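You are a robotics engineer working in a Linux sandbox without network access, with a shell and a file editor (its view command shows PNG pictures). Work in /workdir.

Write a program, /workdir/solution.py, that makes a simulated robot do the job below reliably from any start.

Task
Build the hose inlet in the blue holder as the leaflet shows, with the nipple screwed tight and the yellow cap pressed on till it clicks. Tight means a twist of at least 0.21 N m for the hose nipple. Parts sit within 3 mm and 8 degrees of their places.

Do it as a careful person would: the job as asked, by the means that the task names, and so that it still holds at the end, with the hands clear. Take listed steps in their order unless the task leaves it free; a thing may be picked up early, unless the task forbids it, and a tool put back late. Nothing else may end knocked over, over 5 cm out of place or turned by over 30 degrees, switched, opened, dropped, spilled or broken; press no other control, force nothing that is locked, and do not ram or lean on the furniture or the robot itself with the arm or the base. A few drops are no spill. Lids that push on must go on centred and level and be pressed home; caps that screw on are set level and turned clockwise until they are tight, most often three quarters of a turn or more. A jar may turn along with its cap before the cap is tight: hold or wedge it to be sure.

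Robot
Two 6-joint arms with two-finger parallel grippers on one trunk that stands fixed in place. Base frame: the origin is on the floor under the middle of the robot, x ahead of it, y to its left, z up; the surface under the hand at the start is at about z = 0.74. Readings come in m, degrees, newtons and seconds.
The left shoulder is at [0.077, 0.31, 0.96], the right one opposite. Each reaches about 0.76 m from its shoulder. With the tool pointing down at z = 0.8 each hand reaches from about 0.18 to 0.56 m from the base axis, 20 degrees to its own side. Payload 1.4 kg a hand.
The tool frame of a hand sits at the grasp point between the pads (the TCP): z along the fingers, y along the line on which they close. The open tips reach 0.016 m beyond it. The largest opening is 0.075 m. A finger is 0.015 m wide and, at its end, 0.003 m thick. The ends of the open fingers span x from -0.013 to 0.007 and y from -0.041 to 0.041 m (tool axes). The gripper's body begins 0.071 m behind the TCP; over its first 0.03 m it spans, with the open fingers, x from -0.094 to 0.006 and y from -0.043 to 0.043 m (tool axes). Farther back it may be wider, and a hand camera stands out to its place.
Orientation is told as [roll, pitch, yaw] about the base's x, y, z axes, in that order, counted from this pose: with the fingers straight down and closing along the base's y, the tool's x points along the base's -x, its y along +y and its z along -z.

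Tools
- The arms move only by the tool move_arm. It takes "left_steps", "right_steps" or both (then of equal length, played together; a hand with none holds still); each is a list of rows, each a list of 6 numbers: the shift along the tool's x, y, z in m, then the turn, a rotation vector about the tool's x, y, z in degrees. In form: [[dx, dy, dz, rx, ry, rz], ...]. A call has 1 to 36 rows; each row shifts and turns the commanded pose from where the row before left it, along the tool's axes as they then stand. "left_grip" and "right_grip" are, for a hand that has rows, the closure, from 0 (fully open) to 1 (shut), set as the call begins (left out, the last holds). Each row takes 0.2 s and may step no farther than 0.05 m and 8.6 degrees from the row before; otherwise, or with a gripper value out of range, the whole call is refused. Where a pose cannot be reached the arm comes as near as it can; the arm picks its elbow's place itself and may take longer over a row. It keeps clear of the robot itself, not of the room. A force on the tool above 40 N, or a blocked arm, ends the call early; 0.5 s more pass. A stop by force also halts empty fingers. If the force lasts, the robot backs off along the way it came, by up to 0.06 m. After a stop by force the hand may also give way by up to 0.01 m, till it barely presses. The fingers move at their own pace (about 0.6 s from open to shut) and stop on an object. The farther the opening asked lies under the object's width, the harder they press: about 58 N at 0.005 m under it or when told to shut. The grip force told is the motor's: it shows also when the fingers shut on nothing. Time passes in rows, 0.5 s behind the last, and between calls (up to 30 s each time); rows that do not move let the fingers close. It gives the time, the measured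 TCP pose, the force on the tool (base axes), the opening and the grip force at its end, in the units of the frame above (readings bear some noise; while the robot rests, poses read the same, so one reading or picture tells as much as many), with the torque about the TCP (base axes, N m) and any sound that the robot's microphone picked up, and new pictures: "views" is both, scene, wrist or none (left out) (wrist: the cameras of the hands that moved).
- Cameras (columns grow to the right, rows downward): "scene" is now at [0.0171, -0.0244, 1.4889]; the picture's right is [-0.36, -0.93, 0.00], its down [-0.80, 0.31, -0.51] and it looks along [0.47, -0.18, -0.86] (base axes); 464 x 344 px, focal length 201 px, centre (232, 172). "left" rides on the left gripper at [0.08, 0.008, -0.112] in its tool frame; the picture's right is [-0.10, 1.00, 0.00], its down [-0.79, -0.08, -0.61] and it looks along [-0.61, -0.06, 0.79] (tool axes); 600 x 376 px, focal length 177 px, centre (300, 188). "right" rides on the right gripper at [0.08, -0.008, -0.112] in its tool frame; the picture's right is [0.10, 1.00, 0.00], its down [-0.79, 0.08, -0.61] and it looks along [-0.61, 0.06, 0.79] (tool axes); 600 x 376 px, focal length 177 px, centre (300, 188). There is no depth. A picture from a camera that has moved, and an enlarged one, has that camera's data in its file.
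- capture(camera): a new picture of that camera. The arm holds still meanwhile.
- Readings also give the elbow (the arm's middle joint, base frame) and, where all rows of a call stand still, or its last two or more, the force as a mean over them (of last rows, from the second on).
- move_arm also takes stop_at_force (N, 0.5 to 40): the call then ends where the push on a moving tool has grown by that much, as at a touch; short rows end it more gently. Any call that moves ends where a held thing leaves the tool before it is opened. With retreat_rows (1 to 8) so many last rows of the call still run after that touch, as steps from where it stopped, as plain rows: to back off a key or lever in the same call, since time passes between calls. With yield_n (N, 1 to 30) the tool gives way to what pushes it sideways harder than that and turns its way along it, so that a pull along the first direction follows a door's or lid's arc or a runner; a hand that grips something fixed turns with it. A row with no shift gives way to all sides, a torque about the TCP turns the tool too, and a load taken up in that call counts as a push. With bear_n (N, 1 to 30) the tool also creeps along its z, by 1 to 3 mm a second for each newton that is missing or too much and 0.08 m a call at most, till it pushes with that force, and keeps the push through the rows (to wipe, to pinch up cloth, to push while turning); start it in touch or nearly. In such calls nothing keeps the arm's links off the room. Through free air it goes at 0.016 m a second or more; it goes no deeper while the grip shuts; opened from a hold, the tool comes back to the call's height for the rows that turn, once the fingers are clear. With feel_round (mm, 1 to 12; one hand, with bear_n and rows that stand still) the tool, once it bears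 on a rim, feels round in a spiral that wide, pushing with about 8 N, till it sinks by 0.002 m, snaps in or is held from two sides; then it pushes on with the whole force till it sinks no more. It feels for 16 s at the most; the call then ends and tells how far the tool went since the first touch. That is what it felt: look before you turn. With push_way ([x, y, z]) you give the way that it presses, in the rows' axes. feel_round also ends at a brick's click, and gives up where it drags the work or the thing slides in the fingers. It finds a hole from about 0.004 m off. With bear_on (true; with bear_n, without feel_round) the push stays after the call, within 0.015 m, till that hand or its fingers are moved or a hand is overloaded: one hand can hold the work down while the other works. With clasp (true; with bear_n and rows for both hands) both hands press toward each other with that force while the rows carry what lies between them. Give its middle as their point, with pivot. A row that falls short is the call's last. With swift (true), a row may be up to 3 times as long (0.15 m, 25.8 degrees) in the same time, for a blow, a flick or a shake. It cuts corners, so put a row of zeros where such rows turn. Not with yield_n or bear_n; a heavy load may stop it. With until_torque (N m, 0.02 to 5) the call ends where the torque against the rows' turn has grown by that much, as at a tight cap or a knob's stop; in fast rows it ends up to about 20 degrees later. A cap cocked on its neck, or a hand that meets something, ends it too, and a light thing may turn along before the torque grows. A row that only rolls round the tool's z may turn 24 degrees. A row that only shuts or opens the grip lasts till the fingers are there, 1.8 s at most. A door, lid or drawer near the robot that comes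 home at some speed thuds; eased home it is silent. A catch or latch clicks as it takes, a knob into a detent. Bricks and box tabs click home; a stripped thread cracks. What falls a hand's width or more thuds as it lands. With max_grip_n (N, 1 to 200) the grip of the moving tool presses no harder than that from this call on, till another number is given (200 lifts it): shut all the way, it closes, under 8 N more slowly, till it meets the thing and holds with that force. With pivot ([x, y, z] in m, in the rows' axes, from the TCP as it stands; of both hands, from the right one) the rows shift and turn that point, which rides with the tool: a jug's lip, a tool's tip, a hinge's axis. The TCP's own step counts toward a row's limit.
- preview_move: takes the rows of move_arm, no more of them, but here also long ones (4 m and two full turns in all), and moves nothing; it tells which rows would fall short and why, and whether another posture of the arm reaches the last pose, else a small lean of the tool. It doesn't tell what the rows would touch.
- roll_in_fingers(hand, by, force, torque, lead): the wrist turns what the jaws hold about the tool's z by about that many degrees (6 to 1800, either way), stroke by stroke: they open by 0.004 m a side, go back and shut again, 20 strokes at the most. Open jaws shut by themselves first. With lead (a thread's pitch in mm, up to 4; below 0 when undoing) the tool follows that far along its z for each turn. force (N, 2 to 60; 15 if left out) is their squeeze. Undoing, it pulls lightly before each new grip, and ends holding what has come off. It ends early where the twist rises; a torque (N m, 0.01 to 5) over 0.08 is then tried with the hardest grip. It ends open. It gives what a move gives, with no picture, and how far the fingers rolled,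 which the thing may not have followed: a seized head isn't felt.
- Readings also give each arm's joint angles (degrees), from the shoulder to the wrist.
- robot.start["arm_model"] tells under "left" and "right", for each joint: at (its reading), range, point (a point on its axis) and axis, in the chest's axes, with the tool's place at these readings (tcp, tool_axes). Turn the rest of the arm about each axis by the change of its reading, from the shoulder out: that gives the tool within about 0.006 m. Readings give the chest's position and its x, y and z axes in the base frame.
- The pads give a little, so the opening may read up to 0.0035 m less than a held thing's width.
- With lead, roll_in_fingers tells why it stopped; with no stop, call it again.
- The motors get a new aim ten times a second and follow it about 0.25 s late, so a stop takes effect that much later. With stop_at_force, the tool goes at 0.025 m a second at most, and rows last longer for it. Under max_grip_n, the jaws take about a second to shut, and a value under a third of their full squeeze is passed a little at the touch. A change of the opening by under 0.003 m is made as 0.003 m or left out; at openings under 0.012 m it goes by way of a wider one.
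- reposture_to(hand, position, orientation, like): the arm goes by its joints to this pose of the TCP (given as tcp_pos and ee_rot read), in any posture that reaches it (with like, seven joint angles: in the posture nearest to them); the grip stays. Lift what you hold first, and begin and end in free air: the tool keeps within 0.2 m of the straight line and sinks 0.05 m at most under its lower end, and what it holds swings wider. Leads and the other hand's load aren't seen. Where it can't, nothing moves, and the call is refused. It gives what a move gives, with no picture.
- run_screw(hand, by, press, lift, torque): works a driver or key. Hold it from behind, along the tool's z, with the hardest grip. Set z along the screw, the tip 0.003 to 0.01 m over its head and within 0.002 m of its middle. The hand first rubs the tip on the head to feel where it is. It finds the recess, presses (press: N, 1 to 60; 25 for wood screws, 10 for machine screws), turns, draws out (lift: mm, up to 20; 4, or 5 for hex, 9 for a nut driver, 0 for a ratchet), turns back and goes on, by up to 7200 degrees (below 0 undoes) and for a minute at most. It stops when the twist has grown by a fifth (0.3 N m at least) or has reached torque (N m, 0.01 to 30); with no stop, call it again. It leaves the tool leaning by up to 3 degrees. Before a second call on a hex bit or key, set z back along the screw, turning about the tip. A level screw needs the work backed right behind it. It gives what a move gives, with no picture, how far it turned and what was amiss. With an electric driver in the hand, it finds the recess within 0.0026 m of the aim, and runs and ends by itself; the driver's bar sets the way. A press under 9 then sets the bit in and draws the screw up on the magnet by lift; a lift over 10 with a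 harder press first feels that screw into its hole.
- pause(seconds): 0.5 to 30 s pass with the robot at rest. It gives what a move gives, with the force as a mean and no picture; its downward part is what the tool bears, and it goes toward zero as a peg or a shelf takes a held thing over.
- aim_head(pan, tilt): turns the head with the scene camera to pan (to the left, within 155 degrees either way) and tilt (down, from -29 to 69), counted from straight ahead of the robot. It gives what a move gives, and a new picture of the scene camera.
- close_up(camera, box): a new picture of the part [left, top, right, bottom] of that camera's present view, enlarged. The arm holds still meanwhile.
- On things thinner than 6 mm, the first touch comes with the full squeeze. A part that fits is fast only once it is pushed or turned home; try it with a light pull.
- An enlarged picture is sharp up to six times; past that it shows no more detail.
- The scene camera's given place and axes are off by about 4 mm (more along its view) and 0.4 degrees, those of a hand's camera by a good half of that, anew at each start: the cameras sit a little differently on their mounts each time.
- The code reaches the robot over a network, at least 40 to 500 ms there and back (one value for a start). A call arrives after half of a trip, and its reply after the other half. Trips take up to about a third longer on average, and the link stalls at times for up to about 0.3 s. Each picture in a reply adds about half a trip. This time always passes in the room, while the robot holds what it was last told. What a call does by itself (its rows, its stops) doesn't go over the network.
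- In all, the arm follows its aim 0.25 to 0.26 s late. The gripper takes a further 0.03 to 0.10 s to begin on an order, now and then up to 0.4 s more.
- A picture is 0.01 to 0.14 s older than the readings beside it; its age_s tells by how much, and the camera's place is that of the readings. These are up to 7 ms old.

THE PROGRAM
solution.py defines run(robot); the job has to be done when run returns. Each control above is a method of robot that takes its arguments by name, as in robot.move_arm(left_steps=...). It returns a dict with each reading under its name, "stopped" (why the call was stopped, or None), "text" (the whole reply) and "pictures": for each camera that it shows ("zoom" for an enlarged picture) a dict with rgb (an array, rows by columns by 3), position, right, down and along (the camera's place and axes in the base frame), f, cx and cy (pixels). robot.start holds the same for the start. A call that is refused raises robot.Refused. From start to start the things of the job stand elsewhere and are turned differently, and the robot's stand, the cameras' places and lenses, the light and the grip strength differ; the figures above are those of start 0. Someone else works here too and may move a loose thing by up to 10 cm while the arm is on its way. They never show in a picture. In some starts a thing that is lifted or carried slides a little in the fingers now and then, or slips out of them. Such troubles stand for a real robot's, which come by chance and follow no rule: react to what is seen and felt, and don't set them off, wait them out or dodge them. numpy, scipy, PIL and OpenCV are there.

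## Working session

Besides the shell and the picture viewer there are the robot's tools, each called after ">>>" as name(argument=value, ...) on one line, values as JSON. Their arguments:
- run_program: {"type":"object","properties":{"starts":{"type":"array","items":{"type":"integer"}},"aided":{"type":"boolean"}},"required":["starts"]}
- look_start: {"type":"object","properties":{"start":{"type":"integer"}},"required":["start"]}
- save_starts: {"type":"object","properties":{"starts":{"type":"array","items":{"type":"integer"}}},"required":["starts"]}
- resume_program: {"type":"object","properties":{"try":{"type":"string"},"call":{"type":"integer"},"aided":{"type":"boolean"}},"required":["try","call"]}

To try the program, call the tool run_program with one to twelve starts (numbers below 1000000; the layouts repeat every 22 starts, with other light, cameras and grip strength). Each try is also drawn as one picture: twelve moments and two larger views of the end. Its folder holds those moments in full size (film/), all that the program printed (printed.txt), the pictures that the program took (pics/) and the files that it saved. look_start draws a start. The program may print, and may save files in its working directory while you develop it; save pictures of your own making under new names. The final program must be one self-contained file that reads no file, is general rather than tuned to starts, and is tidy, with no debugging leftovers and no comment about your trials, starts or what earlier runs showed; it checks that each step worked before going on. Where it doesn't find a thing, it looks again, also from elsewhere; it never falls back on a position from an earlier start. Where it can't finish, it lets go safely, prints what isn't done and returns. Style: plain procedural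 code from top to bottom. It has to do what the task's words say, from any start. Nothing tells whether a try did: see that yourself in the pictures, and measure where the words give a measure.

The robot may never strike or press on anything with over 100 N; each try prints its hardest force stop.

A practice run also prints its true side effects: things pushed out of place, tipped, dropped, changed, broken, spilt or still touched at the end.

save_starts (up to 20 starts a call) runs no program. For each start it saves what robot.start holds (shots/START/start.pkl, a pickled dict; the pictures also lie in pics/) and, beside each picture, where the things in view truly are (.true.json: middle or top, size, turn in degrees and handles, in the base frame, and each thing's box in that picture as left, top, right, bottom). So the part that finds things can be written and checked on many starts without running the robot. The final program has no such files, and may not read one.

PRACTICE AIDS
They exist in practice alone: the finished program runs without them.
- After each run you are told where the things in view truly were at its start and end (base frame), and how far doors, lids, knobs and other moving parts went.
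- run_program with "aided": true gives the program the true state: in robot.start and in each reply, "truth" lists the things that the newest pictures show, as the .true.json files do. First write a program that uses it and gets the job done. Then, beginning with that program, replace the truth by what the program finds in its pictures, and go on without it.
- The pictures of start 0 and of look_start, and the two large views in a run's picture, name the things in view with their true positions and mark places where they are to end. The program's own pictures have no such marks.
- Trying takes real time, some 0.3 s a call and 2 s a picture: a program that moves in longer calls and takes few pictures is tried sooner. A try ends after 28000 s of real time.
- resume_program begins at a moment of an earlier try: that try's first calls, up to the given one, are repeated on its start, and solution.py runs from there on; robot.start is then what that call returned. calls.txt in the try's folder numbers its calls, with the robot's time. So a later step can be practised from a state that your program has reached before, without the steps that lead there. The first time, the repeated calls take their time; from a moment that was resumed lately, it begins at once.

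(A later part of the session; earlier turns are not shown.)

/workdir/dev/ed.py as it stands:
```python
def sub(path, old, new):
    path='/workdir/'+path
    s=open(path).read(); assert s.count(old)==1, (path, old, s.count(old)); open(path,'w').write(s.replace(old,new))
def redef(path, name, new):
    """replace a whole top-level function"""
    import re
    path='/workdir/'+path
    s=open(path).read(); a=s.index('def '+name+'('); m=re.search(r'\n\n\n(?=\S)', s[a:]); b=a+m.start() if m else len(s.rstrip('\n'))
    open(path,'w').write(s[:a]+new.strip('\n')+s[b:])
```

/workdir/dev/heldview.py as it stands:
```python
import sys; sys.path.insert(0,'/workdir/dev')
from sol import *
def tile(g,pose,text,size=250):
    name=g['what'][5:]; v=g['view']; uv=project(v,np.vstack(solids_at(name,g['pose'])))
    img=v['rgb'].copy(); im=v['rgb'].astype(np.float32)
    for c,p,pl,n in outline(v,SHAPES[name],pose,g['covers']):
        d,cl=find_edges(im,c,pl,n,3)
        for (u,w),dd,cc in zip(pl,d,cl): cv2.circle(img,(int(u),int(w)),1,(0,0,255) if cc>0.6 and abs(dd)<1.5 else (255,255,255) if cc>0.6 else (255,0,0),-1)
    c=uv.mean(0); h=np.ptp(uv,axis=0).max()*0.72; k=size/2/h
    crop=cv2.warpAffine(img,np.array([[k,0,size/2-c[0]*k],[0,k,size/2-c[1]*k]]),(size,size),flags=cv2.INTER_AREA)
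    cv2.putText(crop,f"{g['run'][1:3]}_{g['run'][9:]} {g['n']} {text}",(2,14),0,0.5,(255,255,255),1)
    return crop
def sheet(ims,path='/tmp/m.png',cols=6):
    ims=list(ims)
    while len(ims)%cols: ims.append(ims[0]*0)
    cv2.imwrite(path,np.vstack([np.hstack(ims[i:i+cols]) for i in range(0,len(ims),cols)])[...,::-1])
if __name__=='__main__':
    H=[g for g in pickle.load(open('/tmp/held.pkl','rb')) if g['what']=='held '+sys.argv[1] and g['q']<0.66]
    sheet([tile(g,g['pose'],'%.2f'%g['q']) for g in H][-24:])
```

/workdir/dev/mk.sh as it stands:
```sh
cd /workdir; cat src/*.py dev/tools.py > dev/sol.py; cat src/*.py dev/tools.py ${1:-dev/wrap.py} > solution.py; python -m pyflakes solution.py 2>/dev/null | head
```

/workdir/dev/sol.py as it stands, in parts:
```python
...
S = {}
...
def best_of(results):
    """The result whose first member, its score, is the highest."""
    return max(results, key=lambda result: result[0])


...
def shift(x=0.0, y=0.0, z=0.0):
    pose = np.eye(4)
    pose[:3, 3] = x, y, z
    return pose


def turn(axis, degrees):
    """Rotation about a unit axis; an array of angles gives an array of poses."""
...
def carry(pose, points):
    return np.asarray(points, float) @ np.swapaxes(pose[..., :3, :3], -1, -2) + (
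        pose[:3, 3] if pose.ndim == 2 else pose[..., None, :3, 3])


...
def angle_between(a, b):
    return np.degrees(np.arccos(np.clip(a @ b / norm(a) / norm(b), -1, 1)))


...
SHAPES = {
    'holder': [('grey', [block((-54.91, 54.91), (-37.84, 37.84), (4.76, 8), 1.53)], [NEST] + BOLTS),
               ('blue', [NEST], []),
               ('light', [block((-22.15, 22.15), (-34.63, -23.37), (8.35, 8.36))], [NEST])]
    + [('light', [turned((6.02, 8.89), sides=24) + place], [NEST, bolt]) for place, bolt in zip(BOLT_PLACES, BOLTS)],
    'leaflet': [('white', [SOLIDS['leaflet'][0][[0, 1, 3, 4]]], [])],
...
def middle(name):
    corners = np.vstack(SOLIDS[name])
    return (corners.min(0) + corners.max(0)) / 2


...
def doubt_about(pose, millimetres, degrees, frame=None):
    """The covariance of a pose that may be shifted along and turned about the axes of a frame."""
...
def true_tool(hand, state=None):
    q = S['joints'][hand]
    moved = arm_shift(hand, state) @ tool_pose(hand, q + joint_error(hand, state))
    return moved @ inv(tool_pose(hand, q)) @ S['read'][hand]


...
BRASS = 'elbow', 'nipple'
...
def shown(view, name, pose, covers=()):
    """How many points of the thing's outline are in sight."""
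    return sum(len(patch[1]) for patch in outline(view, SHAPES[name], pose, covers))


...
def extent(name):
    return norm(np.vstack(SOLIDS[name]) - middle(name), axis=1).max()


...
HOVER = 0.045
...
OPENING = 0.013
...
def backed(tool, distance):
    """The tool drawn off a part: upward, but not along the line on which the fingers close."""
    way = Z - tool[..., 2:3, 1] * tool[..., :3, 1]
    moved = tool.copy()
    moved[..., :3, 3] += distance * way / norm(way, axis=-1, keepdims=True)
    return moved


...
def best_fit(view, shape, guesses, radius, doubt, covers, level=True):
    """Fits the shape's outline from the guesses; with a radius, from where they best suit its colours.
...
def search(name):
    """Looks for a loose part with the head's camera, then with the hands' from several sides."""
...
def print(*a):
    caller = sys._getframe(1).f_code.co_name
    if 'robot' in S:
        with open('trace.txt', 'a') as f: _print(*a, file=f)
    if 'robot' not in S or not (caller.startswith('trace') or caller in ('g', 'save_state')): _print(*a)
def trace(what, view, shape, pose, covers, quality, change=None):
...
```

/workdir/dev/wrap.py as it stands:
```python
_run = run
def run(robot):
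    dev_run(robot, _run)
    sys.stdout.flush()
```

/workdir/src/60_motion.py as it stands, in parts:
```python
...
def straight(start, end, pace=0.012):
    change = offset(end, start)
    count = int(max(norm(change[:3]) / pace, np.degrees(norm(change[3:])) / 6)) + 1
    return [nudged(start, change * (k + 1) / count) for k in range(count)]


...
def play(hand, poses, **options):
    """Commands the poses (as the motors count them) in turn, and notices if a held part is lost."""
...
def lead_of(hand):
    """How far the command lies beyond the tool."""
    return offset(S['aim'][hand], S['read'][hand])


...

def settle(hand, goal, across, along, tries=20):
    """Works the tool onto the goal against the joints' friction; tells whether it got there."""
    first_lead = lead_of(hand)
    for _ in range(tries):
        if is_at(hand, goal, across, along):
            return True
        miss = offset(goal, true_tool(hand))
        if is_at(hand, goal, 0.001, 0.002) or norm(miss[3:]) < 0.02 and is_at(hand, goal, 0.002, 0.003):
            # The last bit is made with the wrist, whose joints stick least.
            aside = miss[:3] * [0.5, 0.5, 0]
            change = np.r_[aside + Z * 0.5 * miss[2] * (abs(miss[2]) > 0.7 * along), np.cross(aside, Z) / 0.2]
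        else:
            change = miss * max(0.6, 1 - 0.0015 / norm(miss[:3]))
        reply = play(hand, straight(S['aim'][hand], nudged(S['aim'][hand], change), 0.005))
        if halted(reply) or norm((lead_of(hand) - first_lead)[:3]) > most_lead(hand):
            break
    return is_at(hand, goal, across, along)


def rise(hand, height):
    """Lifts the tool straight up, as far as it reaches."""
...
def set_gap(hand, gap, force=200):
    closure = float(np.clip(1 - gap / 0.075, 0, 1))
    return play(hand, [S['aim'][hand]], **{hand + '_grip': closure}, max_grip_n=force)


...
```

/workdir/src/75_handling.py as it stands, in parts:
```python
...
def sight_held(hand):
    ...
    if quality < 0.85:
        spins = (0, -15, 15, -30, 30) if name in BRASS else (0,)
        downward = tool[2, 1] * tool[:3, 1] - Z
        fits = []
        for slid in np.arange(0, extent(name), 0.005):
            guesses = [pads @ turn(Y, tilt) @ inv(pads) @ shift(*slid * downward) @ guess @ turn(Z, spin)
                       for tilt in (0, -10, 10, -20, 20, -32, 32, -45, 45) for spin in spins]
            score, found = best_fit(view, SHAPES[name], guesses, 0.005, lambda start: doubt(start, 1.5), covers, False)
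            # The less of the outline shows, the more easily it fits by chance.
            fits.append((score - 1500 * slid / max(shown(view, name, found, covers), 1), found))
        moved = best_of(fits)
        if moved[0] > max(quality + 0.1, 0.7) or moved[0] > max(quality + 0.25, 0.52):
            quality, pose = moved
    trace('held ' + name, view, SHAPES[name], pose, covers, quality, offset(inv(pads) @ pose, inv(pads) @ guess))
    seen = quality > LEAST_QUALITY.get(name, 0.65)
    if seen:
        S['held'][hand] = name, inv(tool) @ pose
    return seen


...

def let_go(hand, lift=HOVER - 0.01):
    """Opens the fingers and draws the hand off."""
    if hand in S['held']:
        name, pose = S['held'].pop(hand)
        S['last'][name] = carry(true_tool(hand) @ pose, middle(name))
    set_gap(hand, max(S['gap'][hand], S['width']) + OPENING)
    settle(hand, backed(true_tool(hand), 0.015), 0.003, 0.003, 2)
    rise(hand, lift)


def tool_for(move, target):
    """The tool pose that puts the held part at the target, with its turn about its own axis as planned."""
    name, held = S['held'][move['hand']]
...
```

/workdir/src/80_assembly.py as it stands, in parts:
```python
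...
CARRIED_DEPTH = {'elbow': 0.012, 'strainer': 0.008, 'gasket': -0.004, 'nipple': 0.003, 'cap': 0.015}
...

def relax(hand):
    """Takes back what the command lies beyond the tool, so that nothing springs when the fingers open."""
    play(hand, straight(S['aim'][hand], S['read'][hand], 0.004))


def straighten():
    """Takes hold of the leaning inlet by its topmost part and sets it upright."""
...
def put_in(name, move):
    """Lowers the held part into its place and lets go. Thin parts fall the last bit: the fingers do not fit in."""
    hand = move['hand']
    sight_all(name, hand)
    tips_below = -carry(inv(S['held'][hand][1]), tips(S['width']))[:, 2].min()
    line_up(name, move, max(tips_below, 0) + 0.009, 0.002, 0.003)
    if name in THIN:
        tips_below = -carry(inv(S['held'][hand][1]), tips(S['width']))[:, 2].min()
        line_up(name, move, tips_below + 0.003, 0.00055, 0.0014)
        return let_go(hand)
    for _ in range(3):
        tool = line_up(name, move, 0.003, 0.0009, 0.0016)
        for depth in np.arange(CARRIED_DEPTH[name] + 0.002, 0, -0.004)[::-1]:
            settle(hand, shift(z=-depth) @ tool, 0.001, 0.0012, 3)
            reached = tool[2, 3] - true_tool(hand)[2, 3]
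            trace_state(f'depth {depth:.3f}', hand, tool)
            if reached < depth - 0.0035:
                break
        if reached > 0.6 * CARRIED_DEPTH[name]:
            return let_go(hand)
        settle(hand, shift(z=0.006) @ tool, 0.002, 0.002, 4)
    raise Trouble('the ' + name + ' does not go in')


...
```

```bash
cd /workdir && sed -n '1,75p' runs/050_start78/trace.txt | cut -c1-190
```

```text
  plan nipple cost 6.1 st 2/77 rank 0 slant -50 from [ 0.385 -0.178  0.76 ] tilt 40 to [ 0.322 -0.186  0.783] tilt 50
  [1] c3 nipple right q=0.99 [-1.1  0.4 -1.   1.5 -1.3 -0.1]
  [2] c6 nipple right q=0.96 [ 0.1  0.6 -0.1 -0.1  0.1 -0.1]
  c8 at grip: off [ 0.4 -0.1  0.5 -0.1 -0.1 -0.1] lead [-1.4  0.8 -1.6  0.4  0.3 -0.1] F [0.2, 0.9, 0.3] M [0.03, -0.03, -0.02] gap 0.0258 grip 0.0
  c9 gripped: off [ 0.3  0.2 -0.2  0.4 -0.1 -0.1] lead [-1.3  0.5 -0.9  0.   0.3 -0.1] F [0.4, 1.1, 0.7] M [-0.03, 0.05, 0.01] gap 0.0118 grip 38.6
  [3] c13 held nipple right q=1.00 [-1.  -0.1 -0.4 -0.4 -0.5  0.5]
  [4] c15 held nipple right q=0.81 [ 0.2  0.   0.1 -0.4  0.3  0.4]
  c20 down: off [-0.3  0.3 -0.7 -0.1  0.1 -0. ] lead [ 0.7  0.9  0.2  0.7 -0.  -0.4] F [0.4, -0.6, 0.7] M [-0.03, 0.01, 0.03] gap 0.0118 grip 38.3
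  [5] c26 nipple right q=0.92 [ 0.1 -0.5 -1.2 -0.2  0.2  0.9]
  plan nipple cost 0.1 st 1/2 rank 0 slant 5 from [ 0.318 -0.182  0.784] tilt 5 to [ 0.45  -0.15   0.844] tilt 5
  [6] c29 nipple right q=0.92 [ 2.2  1.1  0.4 -0.2  0.4  0.1]
  [7] c31 nipple right q=0.93 [-0.5 -0.3  0.2 -0.2  0.3 -0.1]
  c37 at grip: off [ 0.3  0.5  0.2 -0.3  0.1  0.1] lead [ 0.6 -0.4 -1.2 -0.1 -0.2 -0.1] F [0.5, -0.7, -0.1] M [-0.01, 0.04, 0.03] gap 0.0258 grip 0.2
  c38 gripped: off [ 1.2  0.4  0.  -0.2 -0.   0. ] lead [-0.4 -0.3 -1.1 -0.2  0.  -0. ] F [0.7, 0.7, 2.2] M [-0.03, 0.01, 0.0] gap 0.0118 grip 37.8
  [8] c42 held nipple right q=0.93 [-0.1  0.  -0.1 -0.1  0.5 -0.5]
  [9] c44 held nipple right q=0.74 [ 0.8 -0.3  3.2 -0.2 -3.2 -5.9]
  [10] c45 holder right q=0.98 [ 0.1 -0.6 -0.1  0.4  0.2  0.1]
  [11] c46 held nipple right q=0.71 [-0.  -0.   0.  -0.  -0.  -0.4]
  [12] c47 inlet right q=0.79 [ 0.5  0.6  0.  -0.  -0.   0.2]
  [13] c49 holder right q=0.99 [-0.1  0.1  0.1  0.3  0.2 -0. ]
  [14] c50 held nipple right q=0.69 [ 0.2 -0.1 -0.   0.2  0.2  0.6]
  [15] c51 inlet right q=0.76 [ 0.5  0.6  0.  -0.  -0.   0.2]
  c51 line_up 0.0090: off [-0.3  0.7  0.6 -0.7 -0.1 -0.4] lead [ 0.5 -0.7 -0.   0.4  0.2  0.1] F [-1.7, 0.2, -0.7] M [-0.01, -0.02, 0.01] gap 0.0115 grip 37.0
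  [16] c55 holder right q=0.98 [-0.1  0.1 -0.2  0.4  0.3  0.1]
  [17] c56 held nipple right q=0.66 [ 0.1 -0.  -0.   0.   0.1  0.2]
  [18] c57 inlet right q=0.77 [ 0.5  0.6 -0.  -0.  -0.   0.4]
  c57 line_up 0.0030: off [-0.2 -0.2 -0.3 -0.   0.4 -0. ] lead [-0.2 -0.3 -0.   0.2  0.1 -0. ] F [-0.2, 0.0, -0.4] M [0.01, 0.02, 0.02] gap 0.0115 grip 37.0
  c60 depth 0.001: off [-0.  -0.1  1.3 -0.   0.3  0. ] lead [-0.2 -0.1 -3.1  0.3 -0.1 -0. ] F [0.2, 0.3, 1.7] M [-0.05, -0.02, -0.01] gap 0.0115 grip 37.1
  c63 depth 0.005: off [-0.6 -0.3  0.   0.2 -0.2 -0.1] lead [  1.3   0.7 -14.5  -0.2   0.6   0.1] F [-0.5, 0.1, 6.0] M [-0.16, -0.01, -0.01] gap 0.0115 grip 36.9
  [19] c75 holder right q=0.99 [-0.5  0.2  0.2  0.   0.2  0.1]
  [20] c76 held nipple right q=0.75 [ 0.3 -0.1  0.4  0.3  0.7  2.1]
  [21] c77 inlet right q=0.71 [ 1.2  1.1  0.  -0.   0.  -0.5]
  c77 line_up 0.0030: off [ 0.1 -0.2 -1.8  0.3  0.9 -0.2] lead [ 2.  -0.4  4.4 -0.2 -0.4  0.1] F [-1.0, 0.3, -2.7] M [0.05, 0.0, 0.01] gap 0.0115 grip 37.0
  [22] c79 holder right q=0.98 [ 0.2 -0.3  0.3  0.1  0.1  0. ]
  [23] c80 held nipple right q=0.77 [ 0.1 -0.1 -0.   0.1  0.2  0.5]
  [24] c81 inlet right q=0.71 [ 1.5  1.4  0.  -0.   0.  -0.8]
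  c81 line_up 0.0030: off [-0.3  0.3 -1.   0.3  1.1 -0.2] lead [ 2.1 -0.2  4.4 -0.2 -0.5  0.1] F [-1.4, 0.1, -1.2] M [0.04, -0.04, 0.01] gap 0.0115 grip 36.6
  c84 depth 0.001: off [-0.2  0.6  0.6  0.   0.6 -0.1] lead [ 2.5 -1.8  2.1 -0.4 -0.8  0.1] F [1.4, 0.3, -0.2] M [0.03, 0.05, 0.01] gap 0.0115 grip 37.3
  c87 depth 0.005: off [-1.1 -0.2 -0.6  0.1  0.1  0. ] lead [ 5.1 -1.9 -8.1 -0.4 -0.6  0. ] F [-0.3, 0.8, 3.9] M [-0.06, 0.08, -0.1] gap 0.0115 grip 37.3
  [25] c96 holder right q=0.98 [ 1.  -1.2  0.5  0.1 -0.  -0. ]
  [26] c97 held nipple right q=0.81 [ 0.3 -0.1 -0.   0.1  0.4  0.7]
  [27] c98 inlet right q=0.72 [ 1.3  1.3 -0.   0.   0.  -0.4]
  c98 line_up 0.0030: off [-0.6  0.4 -1.5  0.2  1.   0.1] lead [ 6.1 -1.6  9.7 -0.2 -1.8 -0.1] F [-0.1, 1.3, -2.5] M [0.07, 0.01, -0.03] gap 0.0115 grip 36.8
  c101 depth 0.001: off [-0.7  0.2  0.6  0.2  1.   0.2] lead [ 6.9 -2.4  6.9 -0.5 -2.  -0.2] F [1.0, 1.0, -2.5] M [0.05, 0.03, -0.02] gap 0.0115 grip 37.2
  c104 depth 0.005: off [-1.   0.4 -0.3  0.2  0.3 -0. ] lead [ 9.1 -3.  -3.7 -1.  -2.6 -0.3] F [0.5, 1.1, 3.6] M [-0.06, 0.07, -0.02] gap 0.0115 grip 37.4
Trying again: the nipple does not go in
  [28] c114 holder right q=0.97 [-0.9  1.4 -1.3 -0.4  0.1  0.4]
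  [29] c115 inlet right q=0.77 [-0.3  0.2  0.  -0.  -0.1 -0. ]
  [30] c116 fitted nipple right q=0.85 [ 0.2 -0.4 39.7 -0.5 -0.4  2.9]
c116 NOTE nipple seated leans False
c116 NOTE inlet_grip right tilt 10.0 sweep 150
  [31] c119 holder right q=0.94 [0.4 1.2 0.9 0.1 0.  0.1]
  [32] c120 inlet right q=0.89 [ 0.4  0.1 -0.  -0.   0.  -0.1]
  [33] c123 holder right q=0.94 [ 0.3 -0.9  0.3 -0.   0.1 -0.1]
  [34] c124 fitted nipple right q=0.90 [ 0.1 -0.  39.3 -0.1 -0.4  3.5]
c124 NOTE depth 0.0027 behind 3.396
    tw M 0.09 off [ 0.1  0.2 -1. ] lag 0.4 gap 0.0118
    tw M 0.07 off [ 0.4 -0.3 -1.5] lag 0.5 gap 0.0118
    tw M 0.07 off [ 0.2  0.7 -1.4] lag 0.6 gap 0.0118
    tw M 0.04 off [-0.2  0.5 -1.9] lag 0.6 gap 0.0118
    tw M 0.05 off [-0.7 -0.  -2.2] lag 0.4 gap 0.0118
  [35] c134 holder right q=0.93 [-0.8  1.8  0.1 -0.   0.1  0.2]
  [36] c135 fitted nipple right q=0.89 [-0.1 -0.1 38.8 -0.  -0.4 33.6]
c135 NOTE depth 0.0032 behind 0.0659
    tw M 0.03 off [ 0.7 -0.3 -0.8] lag 0.7 gap 0.0118
    tw M 0.05 off [ 0.9 -0.5 -0.7] lag 0.7 gap 0.0118
    tw M 0.07 off [ 0.7 -0.3 -0.7] lag 0.4 gap 0.0118
    tw M 0.07 off [ 0.2 -0.1 -0.8] lag 0.6 gap 0.0118
    tw M 0.08 off [-0.7 -1.2 -1.5] lag 0.2 gap 0.0118
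  [37] c148 holder right q=0.94 [-0.2  0.4  0.  -0.   0.1  0.1]
  [38] c149 fitted nipple right q=0.91 [ 0.  -0.1 38.1 -0.2 -0.3 64.2]
c149 NOTE depth 0.0039 behind 0.6057
    tw M 0.01 off [-1.  -0.4 -0.2] lag 0.2 gap 0.012
    tw M 0.01 off [-0.8 -0.7 -0.1] lag 0.3 gap 0.012
    tw M 0.06 off [-0.7 -0.2 -0.6] lag 0.5 gap 0.012
```

```bash
cd /workdir && python - <<'EOF'
import glob,re
for f in sorted(glob.glob('/workdir/runs/0[34][0-9]_start*/trace.txt')):
    if int(f[14:17])<38: continue
    name=None; prev=None
    for l in open(f):
        m=re.search(r'plan (\w+) ',l)
        if m: name=m.group(1); prev=None
        if re.search(r'c\d+ depth ',l): prev=l
        elif 'line_up' in l and prev: print(f[14:-10],name,prev.strip()[:110]); prev=None
EOF
cat > dev/heldtest2.py <<'EOF'
import sys; sys.path.insert(0,'/workdir/dev')
from heldview import *
import sol
H=[g for g in pickle.load(open('/tmp/held.pkl','rb')) if g['view'] is not None and (g['q']<0.85) and g['what'][5:] in sys.argv[1:]]
print(len(H))
out=[]
for g in H:
    name=g['what'][5:]
    held=g['prev'] if g['prev'] is not None else g['held']
    tool=g['tool']; view=g['view']; covers=g['covers']
    guess, pads = tool @ held, tool @ shift(0, 0, 0.011)
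    def doubt(start, scale):
        slide = doubt_about(start, (2 * scale, 0.3, scale), (0.5, 5 * scale, 1), pads)
        return slide + doubt_about(start, 0, (0, 0, 3 + 3 * scale), start)
    q0, p0 = best_fit(view, SHAPES[name], [guess], 0, lambda start: doubt(start, 0.3), covers)
    if q0>=0.85: continue
    spins = (0, -15, 15, -30, 30) if name in BRASS else (0,)
    downward = tool[2, 1] * tool[:3, 1] - Z
    fits=[]
    for slid in np.arange(0, extent(name), 0.005):
        guesses = [pads @ turn(Y, tilt) @ inv(pads) @ shift(*slid * downward) @ guess @ turn(Z, spin) for tilt in (0, -10, 10, -20, 20, -32, 32, -45, 45) for spin in spins]
        score, found = best_fit(view, SHAPES[name], guesses, 0.005, lambda start: doubt(start, 1.5), covers, False)
        d=carry(inv(guess)@found, carry(inv(guess)@pads,[0,0,0]))-carry(inv(guess)@pads,[0,0,0])
        fits.append((score, shown(view,name,found,covers), norm(d)*1000, angle_between(found[:3,2],guess[:3,2]), found))
    out.append((g['run'],g['n'],name,q0,shown(view,name,p0,covers),fits))
    if max(f[0] for f in fits)>q0+0.08:
        print(g['run'],g['n'],name,'%.2f n%d |'%(q0,shown(view,name,p0,covers)),' | '.join('%.2f n%d %.0fmm %.0f°'%f[:4] for f in fits if f[0]>q0+0.08))
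pickle.dump(out,open('/tmp/held2_%s.pkl'%sys.argv[1],'wb'))
EOF
time python dev/heldtest2.py nipple
```

```text
039_start25 nipple c356 depth 0.001: off [-0.2  1.   3.5  0.2 -0.2 -0.2] lead [12.3  3.7 -2.4  0.7 -2.7  0.3] F [-6.2, -2.7, 1.7]
045_start49 nipple c552 depth 0.005: off [ 1.1 -0.4 -1.5 -0.2 -0.3 -0. ] lead [ 3.5 -2.6  0.6 -0.5 -0.8 -0. ] F [0.8, 0.4, 2.2] M
045_start49 nipple c572 depth 0.005: off [ 0.4 -0.7 -1.6 -0.2 -0.2  0.1] lead [ 2.  -1.4  2.8 -0.4 -0.7 -0.2] F [0.1, 0.2, 0.2] M
049_start78 nipple c304 depth 0.005: off [-0.7 -0.2 -1.4 -0.1 -0.1 -0. ] lead [33.   4.4  6.1  1.2 -7.5 -1.5] F [-4.1, -0.3, 2.6]
125
038_start11 84 nipple 0.52 n30 | 0.85 n32 2mm 6° | 0.76 n30 10mm 6°
038_start5 78 nipple 0.58 n24 | 0.75 n24 2mm 9° | 0.88 n24 5mm 10° | 0.88 n24 9mm 3°
038_start6 126 nipple 0.68 n25 | 0.82 n29 4mm 2°
038_start6 127 nipple 0.64 n25 | 0.76 n28 5mm 2° | 0.87 n30 10mm 3°
038_start6 134 nipple 0.67 n63 | 0.77 n65 1mm 1° | 0.84 n64 4mm 2° | 0.78 n64 7mm 4°
038_start7 101 nipple 0.82 n41 | 0.97 n38 3mm 7°
039_start18 105 nipple 0.32 n42 | 0.46 n44 3mm 4°
039_start23 84 nipple 0.66 n29 | 0.77 n23 2mm 5°
039_start23 85 nipple 0.56 n37 | 0.69 n27 3mm 10° | 0.83 n30 6mm 0° | 0.86 n28 9mm 1° | 0.79 n30 14mm 2° | 0.67 n31 19mm 3°
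039_start25 82 nipple 0.64 n34 | 0.94 n35 1mm 6° | 0.86 n35 1mm 5°
039_start28 102 nipple 0.74 n35 | 0.83 n36 0mm 0°
040_start16 85 nipple 0.77 n35 | 0.98 n30 4mm 0°
040_start27 84 nipple 0.62 n37 | 0.76 n33 1mm 4° | 0.85 n34 5mm 3° | 0.82 n30 10mm 1° | 0.75 n29 14mm 2°
040_start33 104 nipple 0.56 n30 | 0.84 n32 1mm 5° | 0.69 n30 10mm 6°
040_start41 76 nipple 0.79 n34 | 1.00 n32 6mm 4° | 1.00 n35 13mm 11° | 0.97 n35 17mm 15°
043_start40 15 nipple 0.75 n32 | 0.85 n34 3mm 6°
043_start40 16 nipple 0.71 n31 | 0.81 n31 0mm 1° | 0.81 n31 5mm 3°
045_start34 75 nipple 0.60 n24 | 0.79 n25 3mm 9° | 0.79 n29 6mm 10° | 0.70 n28 10mm 11° | 0.84 n29 15mm 12°
045_start35 90 nipple 0.76 n55 | 0.85 n52 8mm 4°
045_start37 90 nipple 0.67 n33 | 0.82 n34 5mm 0° | 0.81 n32 8mm 1° | 0.77 n30 14mm 3° | 0.81 n31 19mm 4°
045_start48 86 nipple 0.71 n28 | 0.80 n25 5mm 3° | 0.88 n25 9mm 0°
046_start51 85 nipple 0.50 n113 | 0.70 n106 0mm 5°
046_start52 81 nipple 0.67 n28 | 0.85 n26 3mm 2° | 0.78 n28 4mm 2°
046_start55 81 nipple 0.43 n38 | 0.56 n28 2mm 1° | 0.53 n29 2mm 1°
046_start57 122 nipple 0.64 n37 | 0.74 n36 4mm 0° | 0.89 n27 10mm 0° | 0.83 n30 15mm 1°
046_start57 146 nipple 0.46 n73 | 0.83 n70 2mm 2° | 0.88 n72 4mm 1° | 0.72 n68 7mm 2°
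046_start59 90 nipple 0.00 n53 | 0.11 n110 11mm 47° | 0.42 n99 17mm 47° | 0.32 n99 20mm 48° | 0.41 n96 24mm 48° | 0.44 n95 25mm 49°
046_start66 93 nipple 0.36 n34 | 0.89 n37 0mm 12° | 0.78 n36 5mm 9° | 0.65 n29 9mm 7° | 0.52 n32 15mm 21° | 0.48 n24 20mm 8°
049_start70 82 nipple 0.52 n31 | 0.73 n30 1mm 3° | 0.84 n25 5mm 10° | 0.90 n30 9mm 1° | 0.70 n27 15mm 2°
049_start72 119 nipple 0.76 n24 | 0.88 n25 5mm 1°
049_start75 90 nipple 0.01 n99 | 0.28 n134 8mm 21° | 0.50 n127 12mm 5° | 0.78 n128 17mm 2° | 0.81 n126 17mm 2° | 0.83 n125 18mm 1° | 0.58 n129 19mm 2°
049_start75 91 nipple 0.04 n99 | 0.25 n103 7mm 13° | 0.37 n104 11mm 17° | 0.86 n99 16mm 1° | 0.91 n99 17mm 1° | 0.92 n99 17mm 2° | 0.45 n99 22mm 6°
049_start75 93 nipple 0.03 n100 | 0.27 n102 7mm 13° | 0.25 n122 12mm 19° | 0.82 n97 16mm 1° | 0.90 n100 17mm 1° | 0.91 n100 17mm 2° | 0.75 n100 18mm 3°
049_start75 94 nipple 0.00 n99 | 0.24 n135 8mm 29° | 0.51 n127 13mm 5° | 0.82 n126 17mm 2° | 0.83 n126 17mm 2° | 0.87 n126 18mm 0° | 0.65 n127 19mm 1°
049_start77 87 nipple 0.60 n29 | 0.78 n33 1mm 2° | 0.72 n29 4mm 3° | 0.87 n31 15mm 1°
049_start78 83 nipple 0.83 n30 | 0.97 n32 15mm 1°
049_start78 88 nipple 0.27 n67 | 0.50 n67 2mm 11° | 0.91 n58 6mm 1° | 0.92 n57 9mm 1° | 0.61 n63 14mm 5° | 0.59 n63 18mm 3°
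049_start78 93 nipple 0.47 n38 | 0.61 n37 5mm 4°
049_start78 105 nipple 0.58 n45 | 0.83 n45 0mm 4° | 0.92 n45 4mm 5°
049_start78 108 nipple 0.75 n52 | 0.98 n49 4mm 4°
real	3m36.795s
user	3m35.277s
sys	0m0.633s
```

```bash
cd /workdir && cat > /tmp/e.py <<'EOF'
import sys; sys.path.insert(0,'/workdir/dev')
from ed import *
sub('src/75_handling.py','''            # The less of the outline shows, the more easily it fits by chance.
            fits.append((score - 1500 * slid / max(shown(view, name, found, covers), 1), found))
        moved = best_of(fits)
        if moved[0] > max(quality + 0.1, 0.7) or moved[0] > max(quality + 0.25, 0.52):
            quality, pose = moved
''','''            # The less of the outline shows, the more easily it fits farther off by chance.
            distance = norm((inv(pads) @ found @ inv(guess) @ pads)[:3, 3])
            fits.append((score - 1500 * distance / max(shown(view, name, found, covers), 1), score, found))
        merit, score, found = best_of(fits)
        if merit > max(quality + 0.1, 0.7) or merit > max(quality + 0.25, 0.52):
            quality, pose = score, found
''')
redef('src/75_handling.py','let_go','''
def let_go(hand, lift=HOVER - 0.01):
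    """Opens the fingers and draws the hand off."""
    if hand in S['held']:
        name, pose = S['held'].pop(hand)
        S['last'][name] = carry(true_tool(hand) @ pose, middle(name))
    if lead_of(hand)[2] < -0.007 or norm(lead_of(hand)[:2]) > 0.008:
        relax(hand)
    set_gap(hand, max(S['gap'][hand], S['width']) + OPENING)
    settle(hand, backed(true_tool(hand), 0.015), 0.003, 0.003, 2)
    rise(hand, lift)
''')
sub('src/80_assembly.py','''def relax(hand):
    """Takes back what the command lies beyond the tool, so that nothing springs when the fingers open."""
    play(hand, straight(S['aim'][hand], S['read'][hand], 0.004))


''','')
sub('src/60_motion.py','''def settle(hand, goal''','''def relax(hand):
    """Takes back the lead, so that nothing springs when the fingers open."""
    play(hand, straight(S['aim'][hand], S['read'][hand], 0.004))


def settle(hand, goal''')
sub('src/80_assembly.py','''        if reached > 0.6 * CARRIED_DEPTH[name]:
''','''        # The nipple is never drawn out again, since the elbow could come along.
        if reached > 0.6 * CARRIED_DEPTH[name] or name == 'nipple':
''')
EOF
python /tmp/e.py && sh dev/mk.sh && (python dev/heldtest.py nipple > /tmp/hn.txt 2>&1 & python dev/heldtest.py elbow strainer gasket cap > /tmp/ho.txt 2>&1; wait); awk '{print}' /tmp/hn.txt | cut -c1-120 | grep -E "False|049_|57 " ; echo; cut -c1-130 /tmp/ho.txt | grep -v "\[ *-\?[01]\. *-\?[01]\. *-\?[01]\. .*\] [0-9.]*s$"
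```

```text
039_start18 105 nipple 0.34 -> 0.32 False None [-0.  0. -0. -1. -0.  1.] 2.3s
039_start23 85 nipple 0.64 -> 0.56 False [ 0.  0.  0.  1.  0. -1.] [ 0.  0.  0.  1.  0. -1.] 1.9s
045_start49 177 nipple 0.52 -> 0.52 False [ 0. -0. -0. -0. -1. -1.] [ 0. -0.  0. -0. -0. -1.] 2.2s
046_start51 85 nipple 0.60 -> 0.50 False [-2. -0.  2.  7. -4.  6.] [-0.  0.  0.  0. -1.  0.] 2.2s
046_start55 81 nipple 0.38 -> 0.43 False None [-0. -0.  0.  0.  0.  0.] 1.5s
046_start57 122 nipple 0.46 -> 0.64 True [-0.  1.  1. -1.  0.  2.] [ 0.  0.  0. -0.  0.  0.] 1.7s
046_start57 141 nipple 0.77 -> 0.77 True [ 5. -1.  4.  0. 17. -0.] [ 1.  0.  1.  1.  1. -1.] 1.7s
046_start59 90 nipple 0.02 -> 0.00 False [-0. -1.  0. -0.  0.  0.] [ 0. -0.  0.  0.  0. -0.] 2.0s
049_start69 77 nipple 0.51 -> 0.68 True [ 1.  0. -2.  0.  2.  0.] [-0. -0.  0. -0.  1. -0.] 2.0s
049_start71 74 nipple 0.88 -> 0.79 True [ 3. -0.  1.  0.  9. -0.] [ 0.  0.  0.  0.  0. -0.] 2.1s
049_start75 90 nipple 0.01 -> 0.83 True None [ 8. -1. 16.  2.  0.  2.] 2.1s
049_start75 91 nipple 0.03 -> 0.92 True [-0. -0.  0.  0. -0.  0.] [ 9. -1. 15.  2.  2.  3.] 2.0s
049_start75 93 nipple 0.03 -> 0.90 True [ 0.  0. -0. -0.  0. -0.] [ 9. -0. 14.  2.  1.  3.] 2.0s
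049_start75 94 nipple 0.00 -> 0.87 True [-0.  0. -0. -0.  0.  0.] [ 9. -0. 16.  2. -0.  3.] 2.4s
049_start78 88 nipple 0.53 -> 0.91 True [ -6.  -0.   1.  -0. -12.  -2.] [ 0.  0.  6. -1. -1. -5.] 2.0s
049_start78 90 nipple 0.55 -> 0.52 False [-0. -0.  0.  0.  0. -1.] [-0.  0. -0.  0. -0. -1.] 1.9s
049_start78 93 nipple 0.50 -> 0.47 False [ 0. -0.  0.  0.  0. -0.] [ 0. -0.  0.  0.  0. -0.] 1.9s
049_start78 96 nipple 0.93 -> 0.93 True [ 9. -0.  2.  0. 12.  6.] [ 8. -0.  2. -0. 10.  2.] 1.9s
049_start78 105 nipple 0.83 -> 0.83 True [ 3.  0. -0. -0.  4. -2.] [ 3.  0. -0. -0.  4. -2.] 2.0s

038_start15 34 elbow 1.00 -> 1.00 True [-1.  0.  3. -0. -4. -0.] [-1.  0.  3. -0. -4. -0.] 2.7s
038_start3 40 elbow 0.98 -> 0.98 True [-2. -0.  4. -0.  2.  1.] [-2.  0.  4. -0.  2.  0.] 2.9s
038_start3 59 strainer 0.82 -> 0.91 True [ 4. -0. -4. -0. 24. -1.] [ 5. -0. -5.  0. 24.  3.] 2.2s
040_start26 160 cap 1.00 -> 1.00 True [ -1.   0.   2.   1. -13.   2.] [ -1.   0.   2.   0. -14.  -3.] 1.2s
045_start45 31 elbow 0.86 -> 0.86 True [-0.  0.  3. -0. -2. -0.] [-0.  0.  3. -0. -2. -0.] 2.6s
046_start51 30 elbow 0.77 -> 0.76 True [ 0. -0.  5. -0. -4. -1.] [ 0. -0.  5. -0. -4. -1.] 2.9s
046_start58 39 elbow 0.95 -> 0.97 True [-1.  0.  3. -1. -4.  0.] [-1.  0.  4. -0. -3.  0.] 2.8s
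046_start66 148 cap 1.00 -> 1.00 True [-1.  0.  3. -0. -7. -0.] [-1.  0.  3. -0. -6. -0.] 1.2s
049_start72 40 elbow 0.88 -> 0.90 True [ 3. -0.  3. -0.  9. -1.] [ 3. -0.  4.  0.  9. -1.] 2.9s
049_start73 36 elbow 0.83 -> 0.85 True [-0.  0.  3. -0. -2. -1.] [-0. -0.  3. -0. -1. -1.] 3.0s
049_start75 31 elbow 0.94 -> 0.96 True [ 2.  0.  3. -0.  2.  0.] [ 1.  0.  3. -0.  1. -0.] 3.1s
```

```bash
cd /workdir && sh dev/mk.sh
```

```text
(no output)
```

>>> run_program(starts=[79,80,81,82,83,84,85,88,89,90,91,92])

```text
start 79: the program ran to its end; ended at 798 s after 568 calls; force stops 0; side effects: none; picture: runs/051_start79/film.png
truly, at the start (base frame, m): inlet elbow middle [0.368, -0.126, 0.761], turned -156.0 degrees; mesh strainer middle [0.362, -0.068, 0.747], turned -89.0 degrees; fibre gasket middle [0.494, 0.149, 0.761], turned -58.0 degrees; hose nipple middle [0.379, 0.046, 0.753], turned -153.0 degrees; dust cap middle [0.395, -0.212, 0.75], turned 171.0 degrees; inlet parts board middle [0.494, 0.149, 0.751], turned -58.0 degrees; leaflet middle [0.71, -0.134, 0.873], turned -100.0 degrees
truly, at the end (base frame, m): inlet elbow middle [0.45, -0.062, 0.781], turned -92.0 degrees; mesh strainer middle [0.45, -0.05, 0.783], turned -48.0 degrees; hose nipple middle [0.45, -0.05, 0.819], turned -81.0 degrees; dust cap middle [0.45, -0.05, 0.838], turned -114.0 degrees
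Done: elbow into the holder
Done: strainer into the elbow
Done: gasket onto the strainer
Trying again: the nipple slipped from the fingers
The nipple is tightened to about 0.50 N m.
Done: nipple screwed tight
Done: cap pressed on
cpu 109.3

start 80: the program ran to its end; ended at 978 s after 726 calls; force stops 0; side effects: none; picture: runs/051_start80/film.png
truly, at the start (base frame, m): inlet elbow middle [0.47, -0.274, 0.761], turned -81.0 degrees; mesh strainer middle [0.302, 0.078, 0.747], turned 68.0 degrees; fibre gasket middle [0.37, 0.231, 0.761], turned -102.0 degrees; hose nipple middle [0.34, 0.329, 0.752], turned -130.0 degrees; dust cap middle [0.334, -0.088, 0.75], turned 31.0 degrees; inlet parts board middle [0.37, 0.231, 0.751], turned -102.0 degrees
truly, at the end (base frame, m): inlet elbow middle [0.45, 0.038, 0.781], turned -90.0 degrees; mesh strainer middle [0.45, 0.05, 0.783], turned -66.0 degrees; fibre gasket middle [0.45, 0.051, 0.792], turned 132.0 degrees; hose nipple middle [0.45, 0.05, 0.819], turned -169.0 degrees; dust cap middle [0.45, 0.05, 0.838], turned 72.0 degrees; inlet parts board middle [0.37, 0.231, 0.751], turned -103.0 degrees
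Trying again: the elbow slipped from the fingers
Done: elbow into the holder
Done: strainer into the elbow
Done: gasket onto the strainer
Trying again: the nipple cannot be seen against the holder
The nipple is tightened to about 0.42 N m.
Done: nipple screwed tight
Done: cap pressed on
cpu 204.7

start 81: the program ran to its end; ended at 797 s after 535 calls; force stops 0; side effects: none; picture: runs/051_start81/film.png
truly, at the start (base frame, m): inlet elbow middle [0.4, -0.145, 0.761], turned -104.0 degrees; mesh strainer middle [0.55, -0.044, 0.747], turned -58.0 degrees; fibre gasket middle [0.337, 0.251, 0.761], turned -106.0 degrees; hose nipple middle [0.501, 0.036, 0.754], turned -94.0 degrees; dust cap middle [0.458, -0.214, 0.75], turned -129.0 degrees; inlet parts board middle [0.337, 0.251, 0.751], turned -106.0 degrees
truly, at the end (base frame, m): inlet elbow middle [0.449, 0.038, 0.781], turned -92.0 degrees; fibre gasket middle [0.45, 0.051, 0.792], turned -38.0 degrees; hose nipple middle [0.45, 0.05, 0.819], turned 175.0 degrees; dust cap middle [0.45, 0.05, 0.838], turned -37.0 degrees; inlet parts board middle [0.336, 0.251, 0.751], turned -106.0 degrees
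Done: elbow into the holder
Done: strainer into the elbow
Done: gasket onto the strainer
The nipple is tightened to about 0.46 N m.
Done: nipple screwed tight
Done: cap pressed on
cpu 88.6

start 82: the program ran to its end; ended at 640 s after 504 calls; force stops 0; side effects: none; picture: runs/051_start82/film.png
truly, at the start (base frame, m): inlet elbow middle [0.443, -0.268, 0.761], turned -36.0 degrees; mesh strainer middle [0.603, 0.02, 0.747], turned -67.0 degrees; fibre gasket middle [0.437, 0.074, 0.761], turned -72.0 degrees; hose nipple middle [0.525, -0.102, 0.753], turned -39.0 degrees; dust cap middle [0.415, -0.375, 0.75], turned -7.0 degrees; inlet parts board middle [0.437, 0.074, 0.751], turned -72.0 degrees
truly, at the end (base frame, m): inlet elbow middle [0.449, -0.163, 0.781], turned -92.0 degrees; mesh strainer middle [0.451, -0.15, 0.783], turned -72.0 degrees; fibre gasket middle [0.451, -0.15, 0.792], turned -110.0 degrees; hose nipple middle [0.45, -0.15, 0.819], turned 54.0 degrees; dust cap middle [0.45, -0.15, 0.838], turned -80.0 degrees
Done: elbow into the holder
Done: strainer into the elbow
Done: gasket onto the strainer
The nipple is tightened to about 0.47 N m.
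Done: nipple screwed tight
Done: cap pressed on
cpu 81.3

start 83: the program ran to its end; ended at 930 s after 658 calls; force stops 0; side effects: none; picture: runs/051_start83/film.png
truly, at the start (base frame, m): inlet elbow middle [0.366, -0.215, 0.761], turned 25.0 degrees; hose nipple middle [0.441, -0.138, 0.753], turned -16.0 degrees; dust cap middle [0.549, -0.331, 0.75], turned 155.0 degrees; inlet parts board middle [0.551, 0.022, 0.751], turned -81.0 degrees
truly, at the end (base frame, m): inlet elbow middle [0.5, -0.162, 0.781], turned -92.0 degrees; hose nipple middle [0.5, -0.15, 0.819], turned -65.0 degrees; dust cap middle [0.5, -0.15, 0.838], turned 170.0 degrees
Done: elbow into the holder
Done: strainer into the elbow
Done: gasket onto the strainer
The nipple is tightened to about 0.42 N m.
Done: nipple screwed tight
Done: cap pressed on
cpu 117.0

start 84: the program ran to its end; ended at 658 s after 526 calls; force stops 0; side effects: none; picture: runs/051_start84/film.png
truly, at the start (base frame, m): inlet elbow middle [0.446, -0.076, 0.761], turned 88.0 degrees; mesh strainer middle [0.503, -0.164, 0.747], turned -69.0 degrees; fibre gasket middle [0.449, 0.07, 0.761], turned -81.0 degrees; hose nipple middle [0.675, -0.01, 0.753], turned 2.0 degrees; dust cap middle [0.546, -0.341, 0.75], turned -118.0 degrees; inlet parts board middle [0.449, 0.07, 0.751], turned -81.0 degrees
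truly, at the end (base frame, m): inlet elbow middle [0.55, -0.112, 0.781], turned -92.0 degrees; mesh strainer middle [0.55, -0.1, 0.783], turned -72.0 degrees; fibre gasket middle [0.549, -0.1, 0.792], turned -77.0 degrees; hose nipple middle [0.55, -0.1, 0.819], turned 38.0 degrees; dust cap middle [0.55, -0.1, 0.838], turned -86.0 degrees
Done: elbow into the holder
Done: strainer into the elbow
Done: gasket onto the strainer
The nipple is tightened to about 0.42 N m.
Done: nipple screwed tight
Done: cap pressed on
cpu 75.9

start 85: the program ran to its end; ended at 778 s after 557 calls; force stops 0; side effects: none; picture: runs/051_start85/film.png
truly, at the start (base frame, m): inlet elbow middle [0.545, -0.437, 0.761], turned 146.0 degrees; mesh strainer middle [0.402, 0.012, 0.747], turned 90.0 degrees; hose nipple middle [0.386, 0.109, 0.753], turned -106.0 degrees; dust cap middle [0.545, -0.134, 0.75], turned -175.0 degrees; inlet parts board middle [0.54, 0.113, 0.751], turned -101.0 degrees
truly, at the end (base frame, m): inlet elbow middle [0.45, -0.113, 0.781], turned -92.0 degrees; mesh strainer middle [0.451, -0.1, 0.783], turned 72.0 degrees; hose nipple middle [0.45, -0.1, 0.819], turned 53.0 degrees; dust cap middle [0.45, -0.1, 0.838], turned -158.0 degrees
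Done: elbow into the holder
Done: strainer into the elbow
Done: gasket onto the strainer
The nipple is tightened to about 0.40 N m.
Done: nipple screwed tight
Done: cap pressed on
cpu 90.6

start 88: the program ran to its end; ended at 675 s after 512 calls; force stops 0; side effects: none; picture: runs/051_start88/film.png
truly, at the start (base frame, m): inlet elbow middle [0.29, -0.135, 0.761], turned 155.0 degrees; mesh strainer middle [0.514, -0.152, 0.747], turned 26.0 degrees; fibre gasket middle [0.456, 0.179, 0.761], turned -129.0 degrees; hose nipple middle [0.426, -0.035, 0.753], turned 34.0 degrees; dust cap middle [0.523, 0.05, 0.75], turned -175.0 degrees; inlet parts board middle [0.456, 0.179, 0.751], turned -129.0 degrees
truly, at the end (base frame, m): inlet elbow middle [0.5, -0.063, 0.781], turned -92.0 degrees; mesh strainer middle [0.5, -0.05, 0.783], turned 37.0 degrees; fibre gasket middle [0.5, -0.05, 0.792], turned -166.0 degrees; hose nipple middle [0.5, -0.05, 0.819], turned -82.0 degrees; dust cap middle [0.5, -0.05, 0.838], turned 169.0 degrees
Done: elbow into the holder
Done: strainer into the elbow
Done: gasket onto the strainer
The nipple is tightened to about 0.43 N m.
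Done: nipple screwed tight
Done: cap pressed on
cpu 62.1

start 89: the program ran to its end; ended at 838 s after 505 calls; force stops 0; side effects: none; picture: runs/051_start89/film.png
truly, at the start (base frame, m): inlet elbow middle [0.436, -0.133, 0.761], turned 6.0 degrees; mesh strainer middle [0.519, 0.075, 0.747], turned -54.0 degrees; fibre gasket middle [0.453, 0.225, 0.761], turned -93.0 degrees; hose nipple middle [0.592, 0.094, 0.753], turned 118.0 degrees; dust cap middle [0.329, 0.039, 0.75], turned -76.0 degrees; inlet parts board middle [0.453, 0.225, 0.751], turned -93.0 degrees
truly, at the end (base frame, m): inlet elbow middle [0.45, -0.012, 0.781], turned -92.0 degrees; mesh strainer middle [0.45, 0.0, 0.783], turned -54.0 degrees; hose nipple middle [0.45, 0.0, 0.819], turned -51.0 degrees; dust cap middle [0.45, 0.0, 0.839], turned -123.0 degrees
Done: elbow into the holder
Done: strainer into the elbow
Done: gasket onto the strainer
The nipple is tightened to about 0.40 N m.
Done: nipple screwed tight
Done: cap pressed on
cpu 98.2

start 90: the program ran to its end; ended at 784 s after 561 calls; force stops 0; side effects: none; picture: runs/051_start90/film.png
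truly, at the start (base frame, m): inlet elbow middle [0.512, -0.115, 0.761], turned 78.0 degrees; mesh strainer middle [0.571, -0.092, 0.747], turned 23.0 degrees; fibre gasket middle [0.354, 0.09, 0.761], turned -91.0 degrees; hose nipple middle [0.574, 0.178, 0.753], turned 48.0 degrees; dust cap middle [0.6, -0.017, 0.75], turned -152.0 degrees; inlet parts board middle [0.354, 0.09, 0.751], turned -91.0 degrees
truly, at the end (base frame, m): inlet elbow middle [0.45, -0.013, 0.781], turned -92.0 degrees; mesh strainer middle [0.451, 0.0, 0.783], turned 34.0 degrees; fibre gasket middle [0.45, 0.0, 0.792], turned -36.0 degrees; hose nipple middle [0.45, 0.0, 0.819], turned -51.0 degrees; dust cap middle [0.45, 0.0, 0.838], turned -139.0 degrees
Done: elbow into the holder
Done: strainer into the elbow
Done: gasket onto the strainer
The nipple is tightened to about 0.46 N m.
Done: nipple screwed tight
Done: cap pressed on
cpu 105.6

start 91: the program ran to its end; ended at 698 s after 535 calls; force stops 0; side effects: none; picture: runs/051_start91/film.png
truly, at the start (base frame, m): inlet elbow middle [0.666, -0.138, 0.761], turned -6.0 degrees; mesh strainer middle [0.461, -0.112, 0.747], turned -88.0 degrees; fibre gasket middle [0.435, 0.068, 0.761], turned -124.0 degrees; hose nipple middle [0.498, 0.104, 0.756], turned -151.0 degrees; dust cap middle [0.497, -0.227, 0.75], turned -169.0 degrees; inlet parts board middle [0.434, 0.068, 0.751], turned -124.0 degrees
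truly, at the end (base frame, m): inlet elbow middle [0.55, -0.113, 0.781], turned -92.0 degrees; mesh strainer middle [0.55, -0.1, 0.783], turned -63.0 degrees; fibre gasket middle [0.55, -0.1, 0.792], turned -137.0 degrees; hose nipple middle [0.55, -0.1, 0.819], turned 51.0 degrees; dust cap middle [0.55, -0.1, 0.838], turned -130.0 degrees
Done: elbow into the holder
Done: strainer into the elbow
Done: gasket onto the strainer
The nipple is tightened to about 0.39 N m.
Done: nipple screwed tight
Done: cap pressed on
cpu 89.9

start 92: the program ran to its end; ended at 734 s after 550 calls; force stops 0; side effects: none; picture: runs/051_start92/film.png
truly, at the start (base frame, m): inlet elbow middle [0.516, -0.06, 0.761], turned -27.0 degrees; fibre gasket middle [0.531, 0.283, 0.761], turned -62.0 degrees; hose nipple middle [0.587, 0.089, 0.753], turned 131.0 degrees; dust cap middle [0.529, 0.101, 0.75], turned 164.0 degrees; inlet parts board middle [0.531, 0.283, 0.751], turned -62.0 degrees
truly, at the end (base frame, m): inlet elbow middle [0.449, 0.037, 0.781], turned -92.0 degrees; fibre gasket middle [0.45, 0.051, 0.792], turned -26.0 degrees; hose nipple middle [0.45, 0.05, 0.819], turned 68.0 degrees; dust cap middle [0.45, 0.05, 0.838], turned 150.0 degrees
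Done: elbow into the holder
Done: strainer into the elbow
Done: gasket onto the strainer
The nipple is tightened to about 0.41 N m.
Done: nipple screwed tight
Done: cap pressed on
cpu 93.2
```

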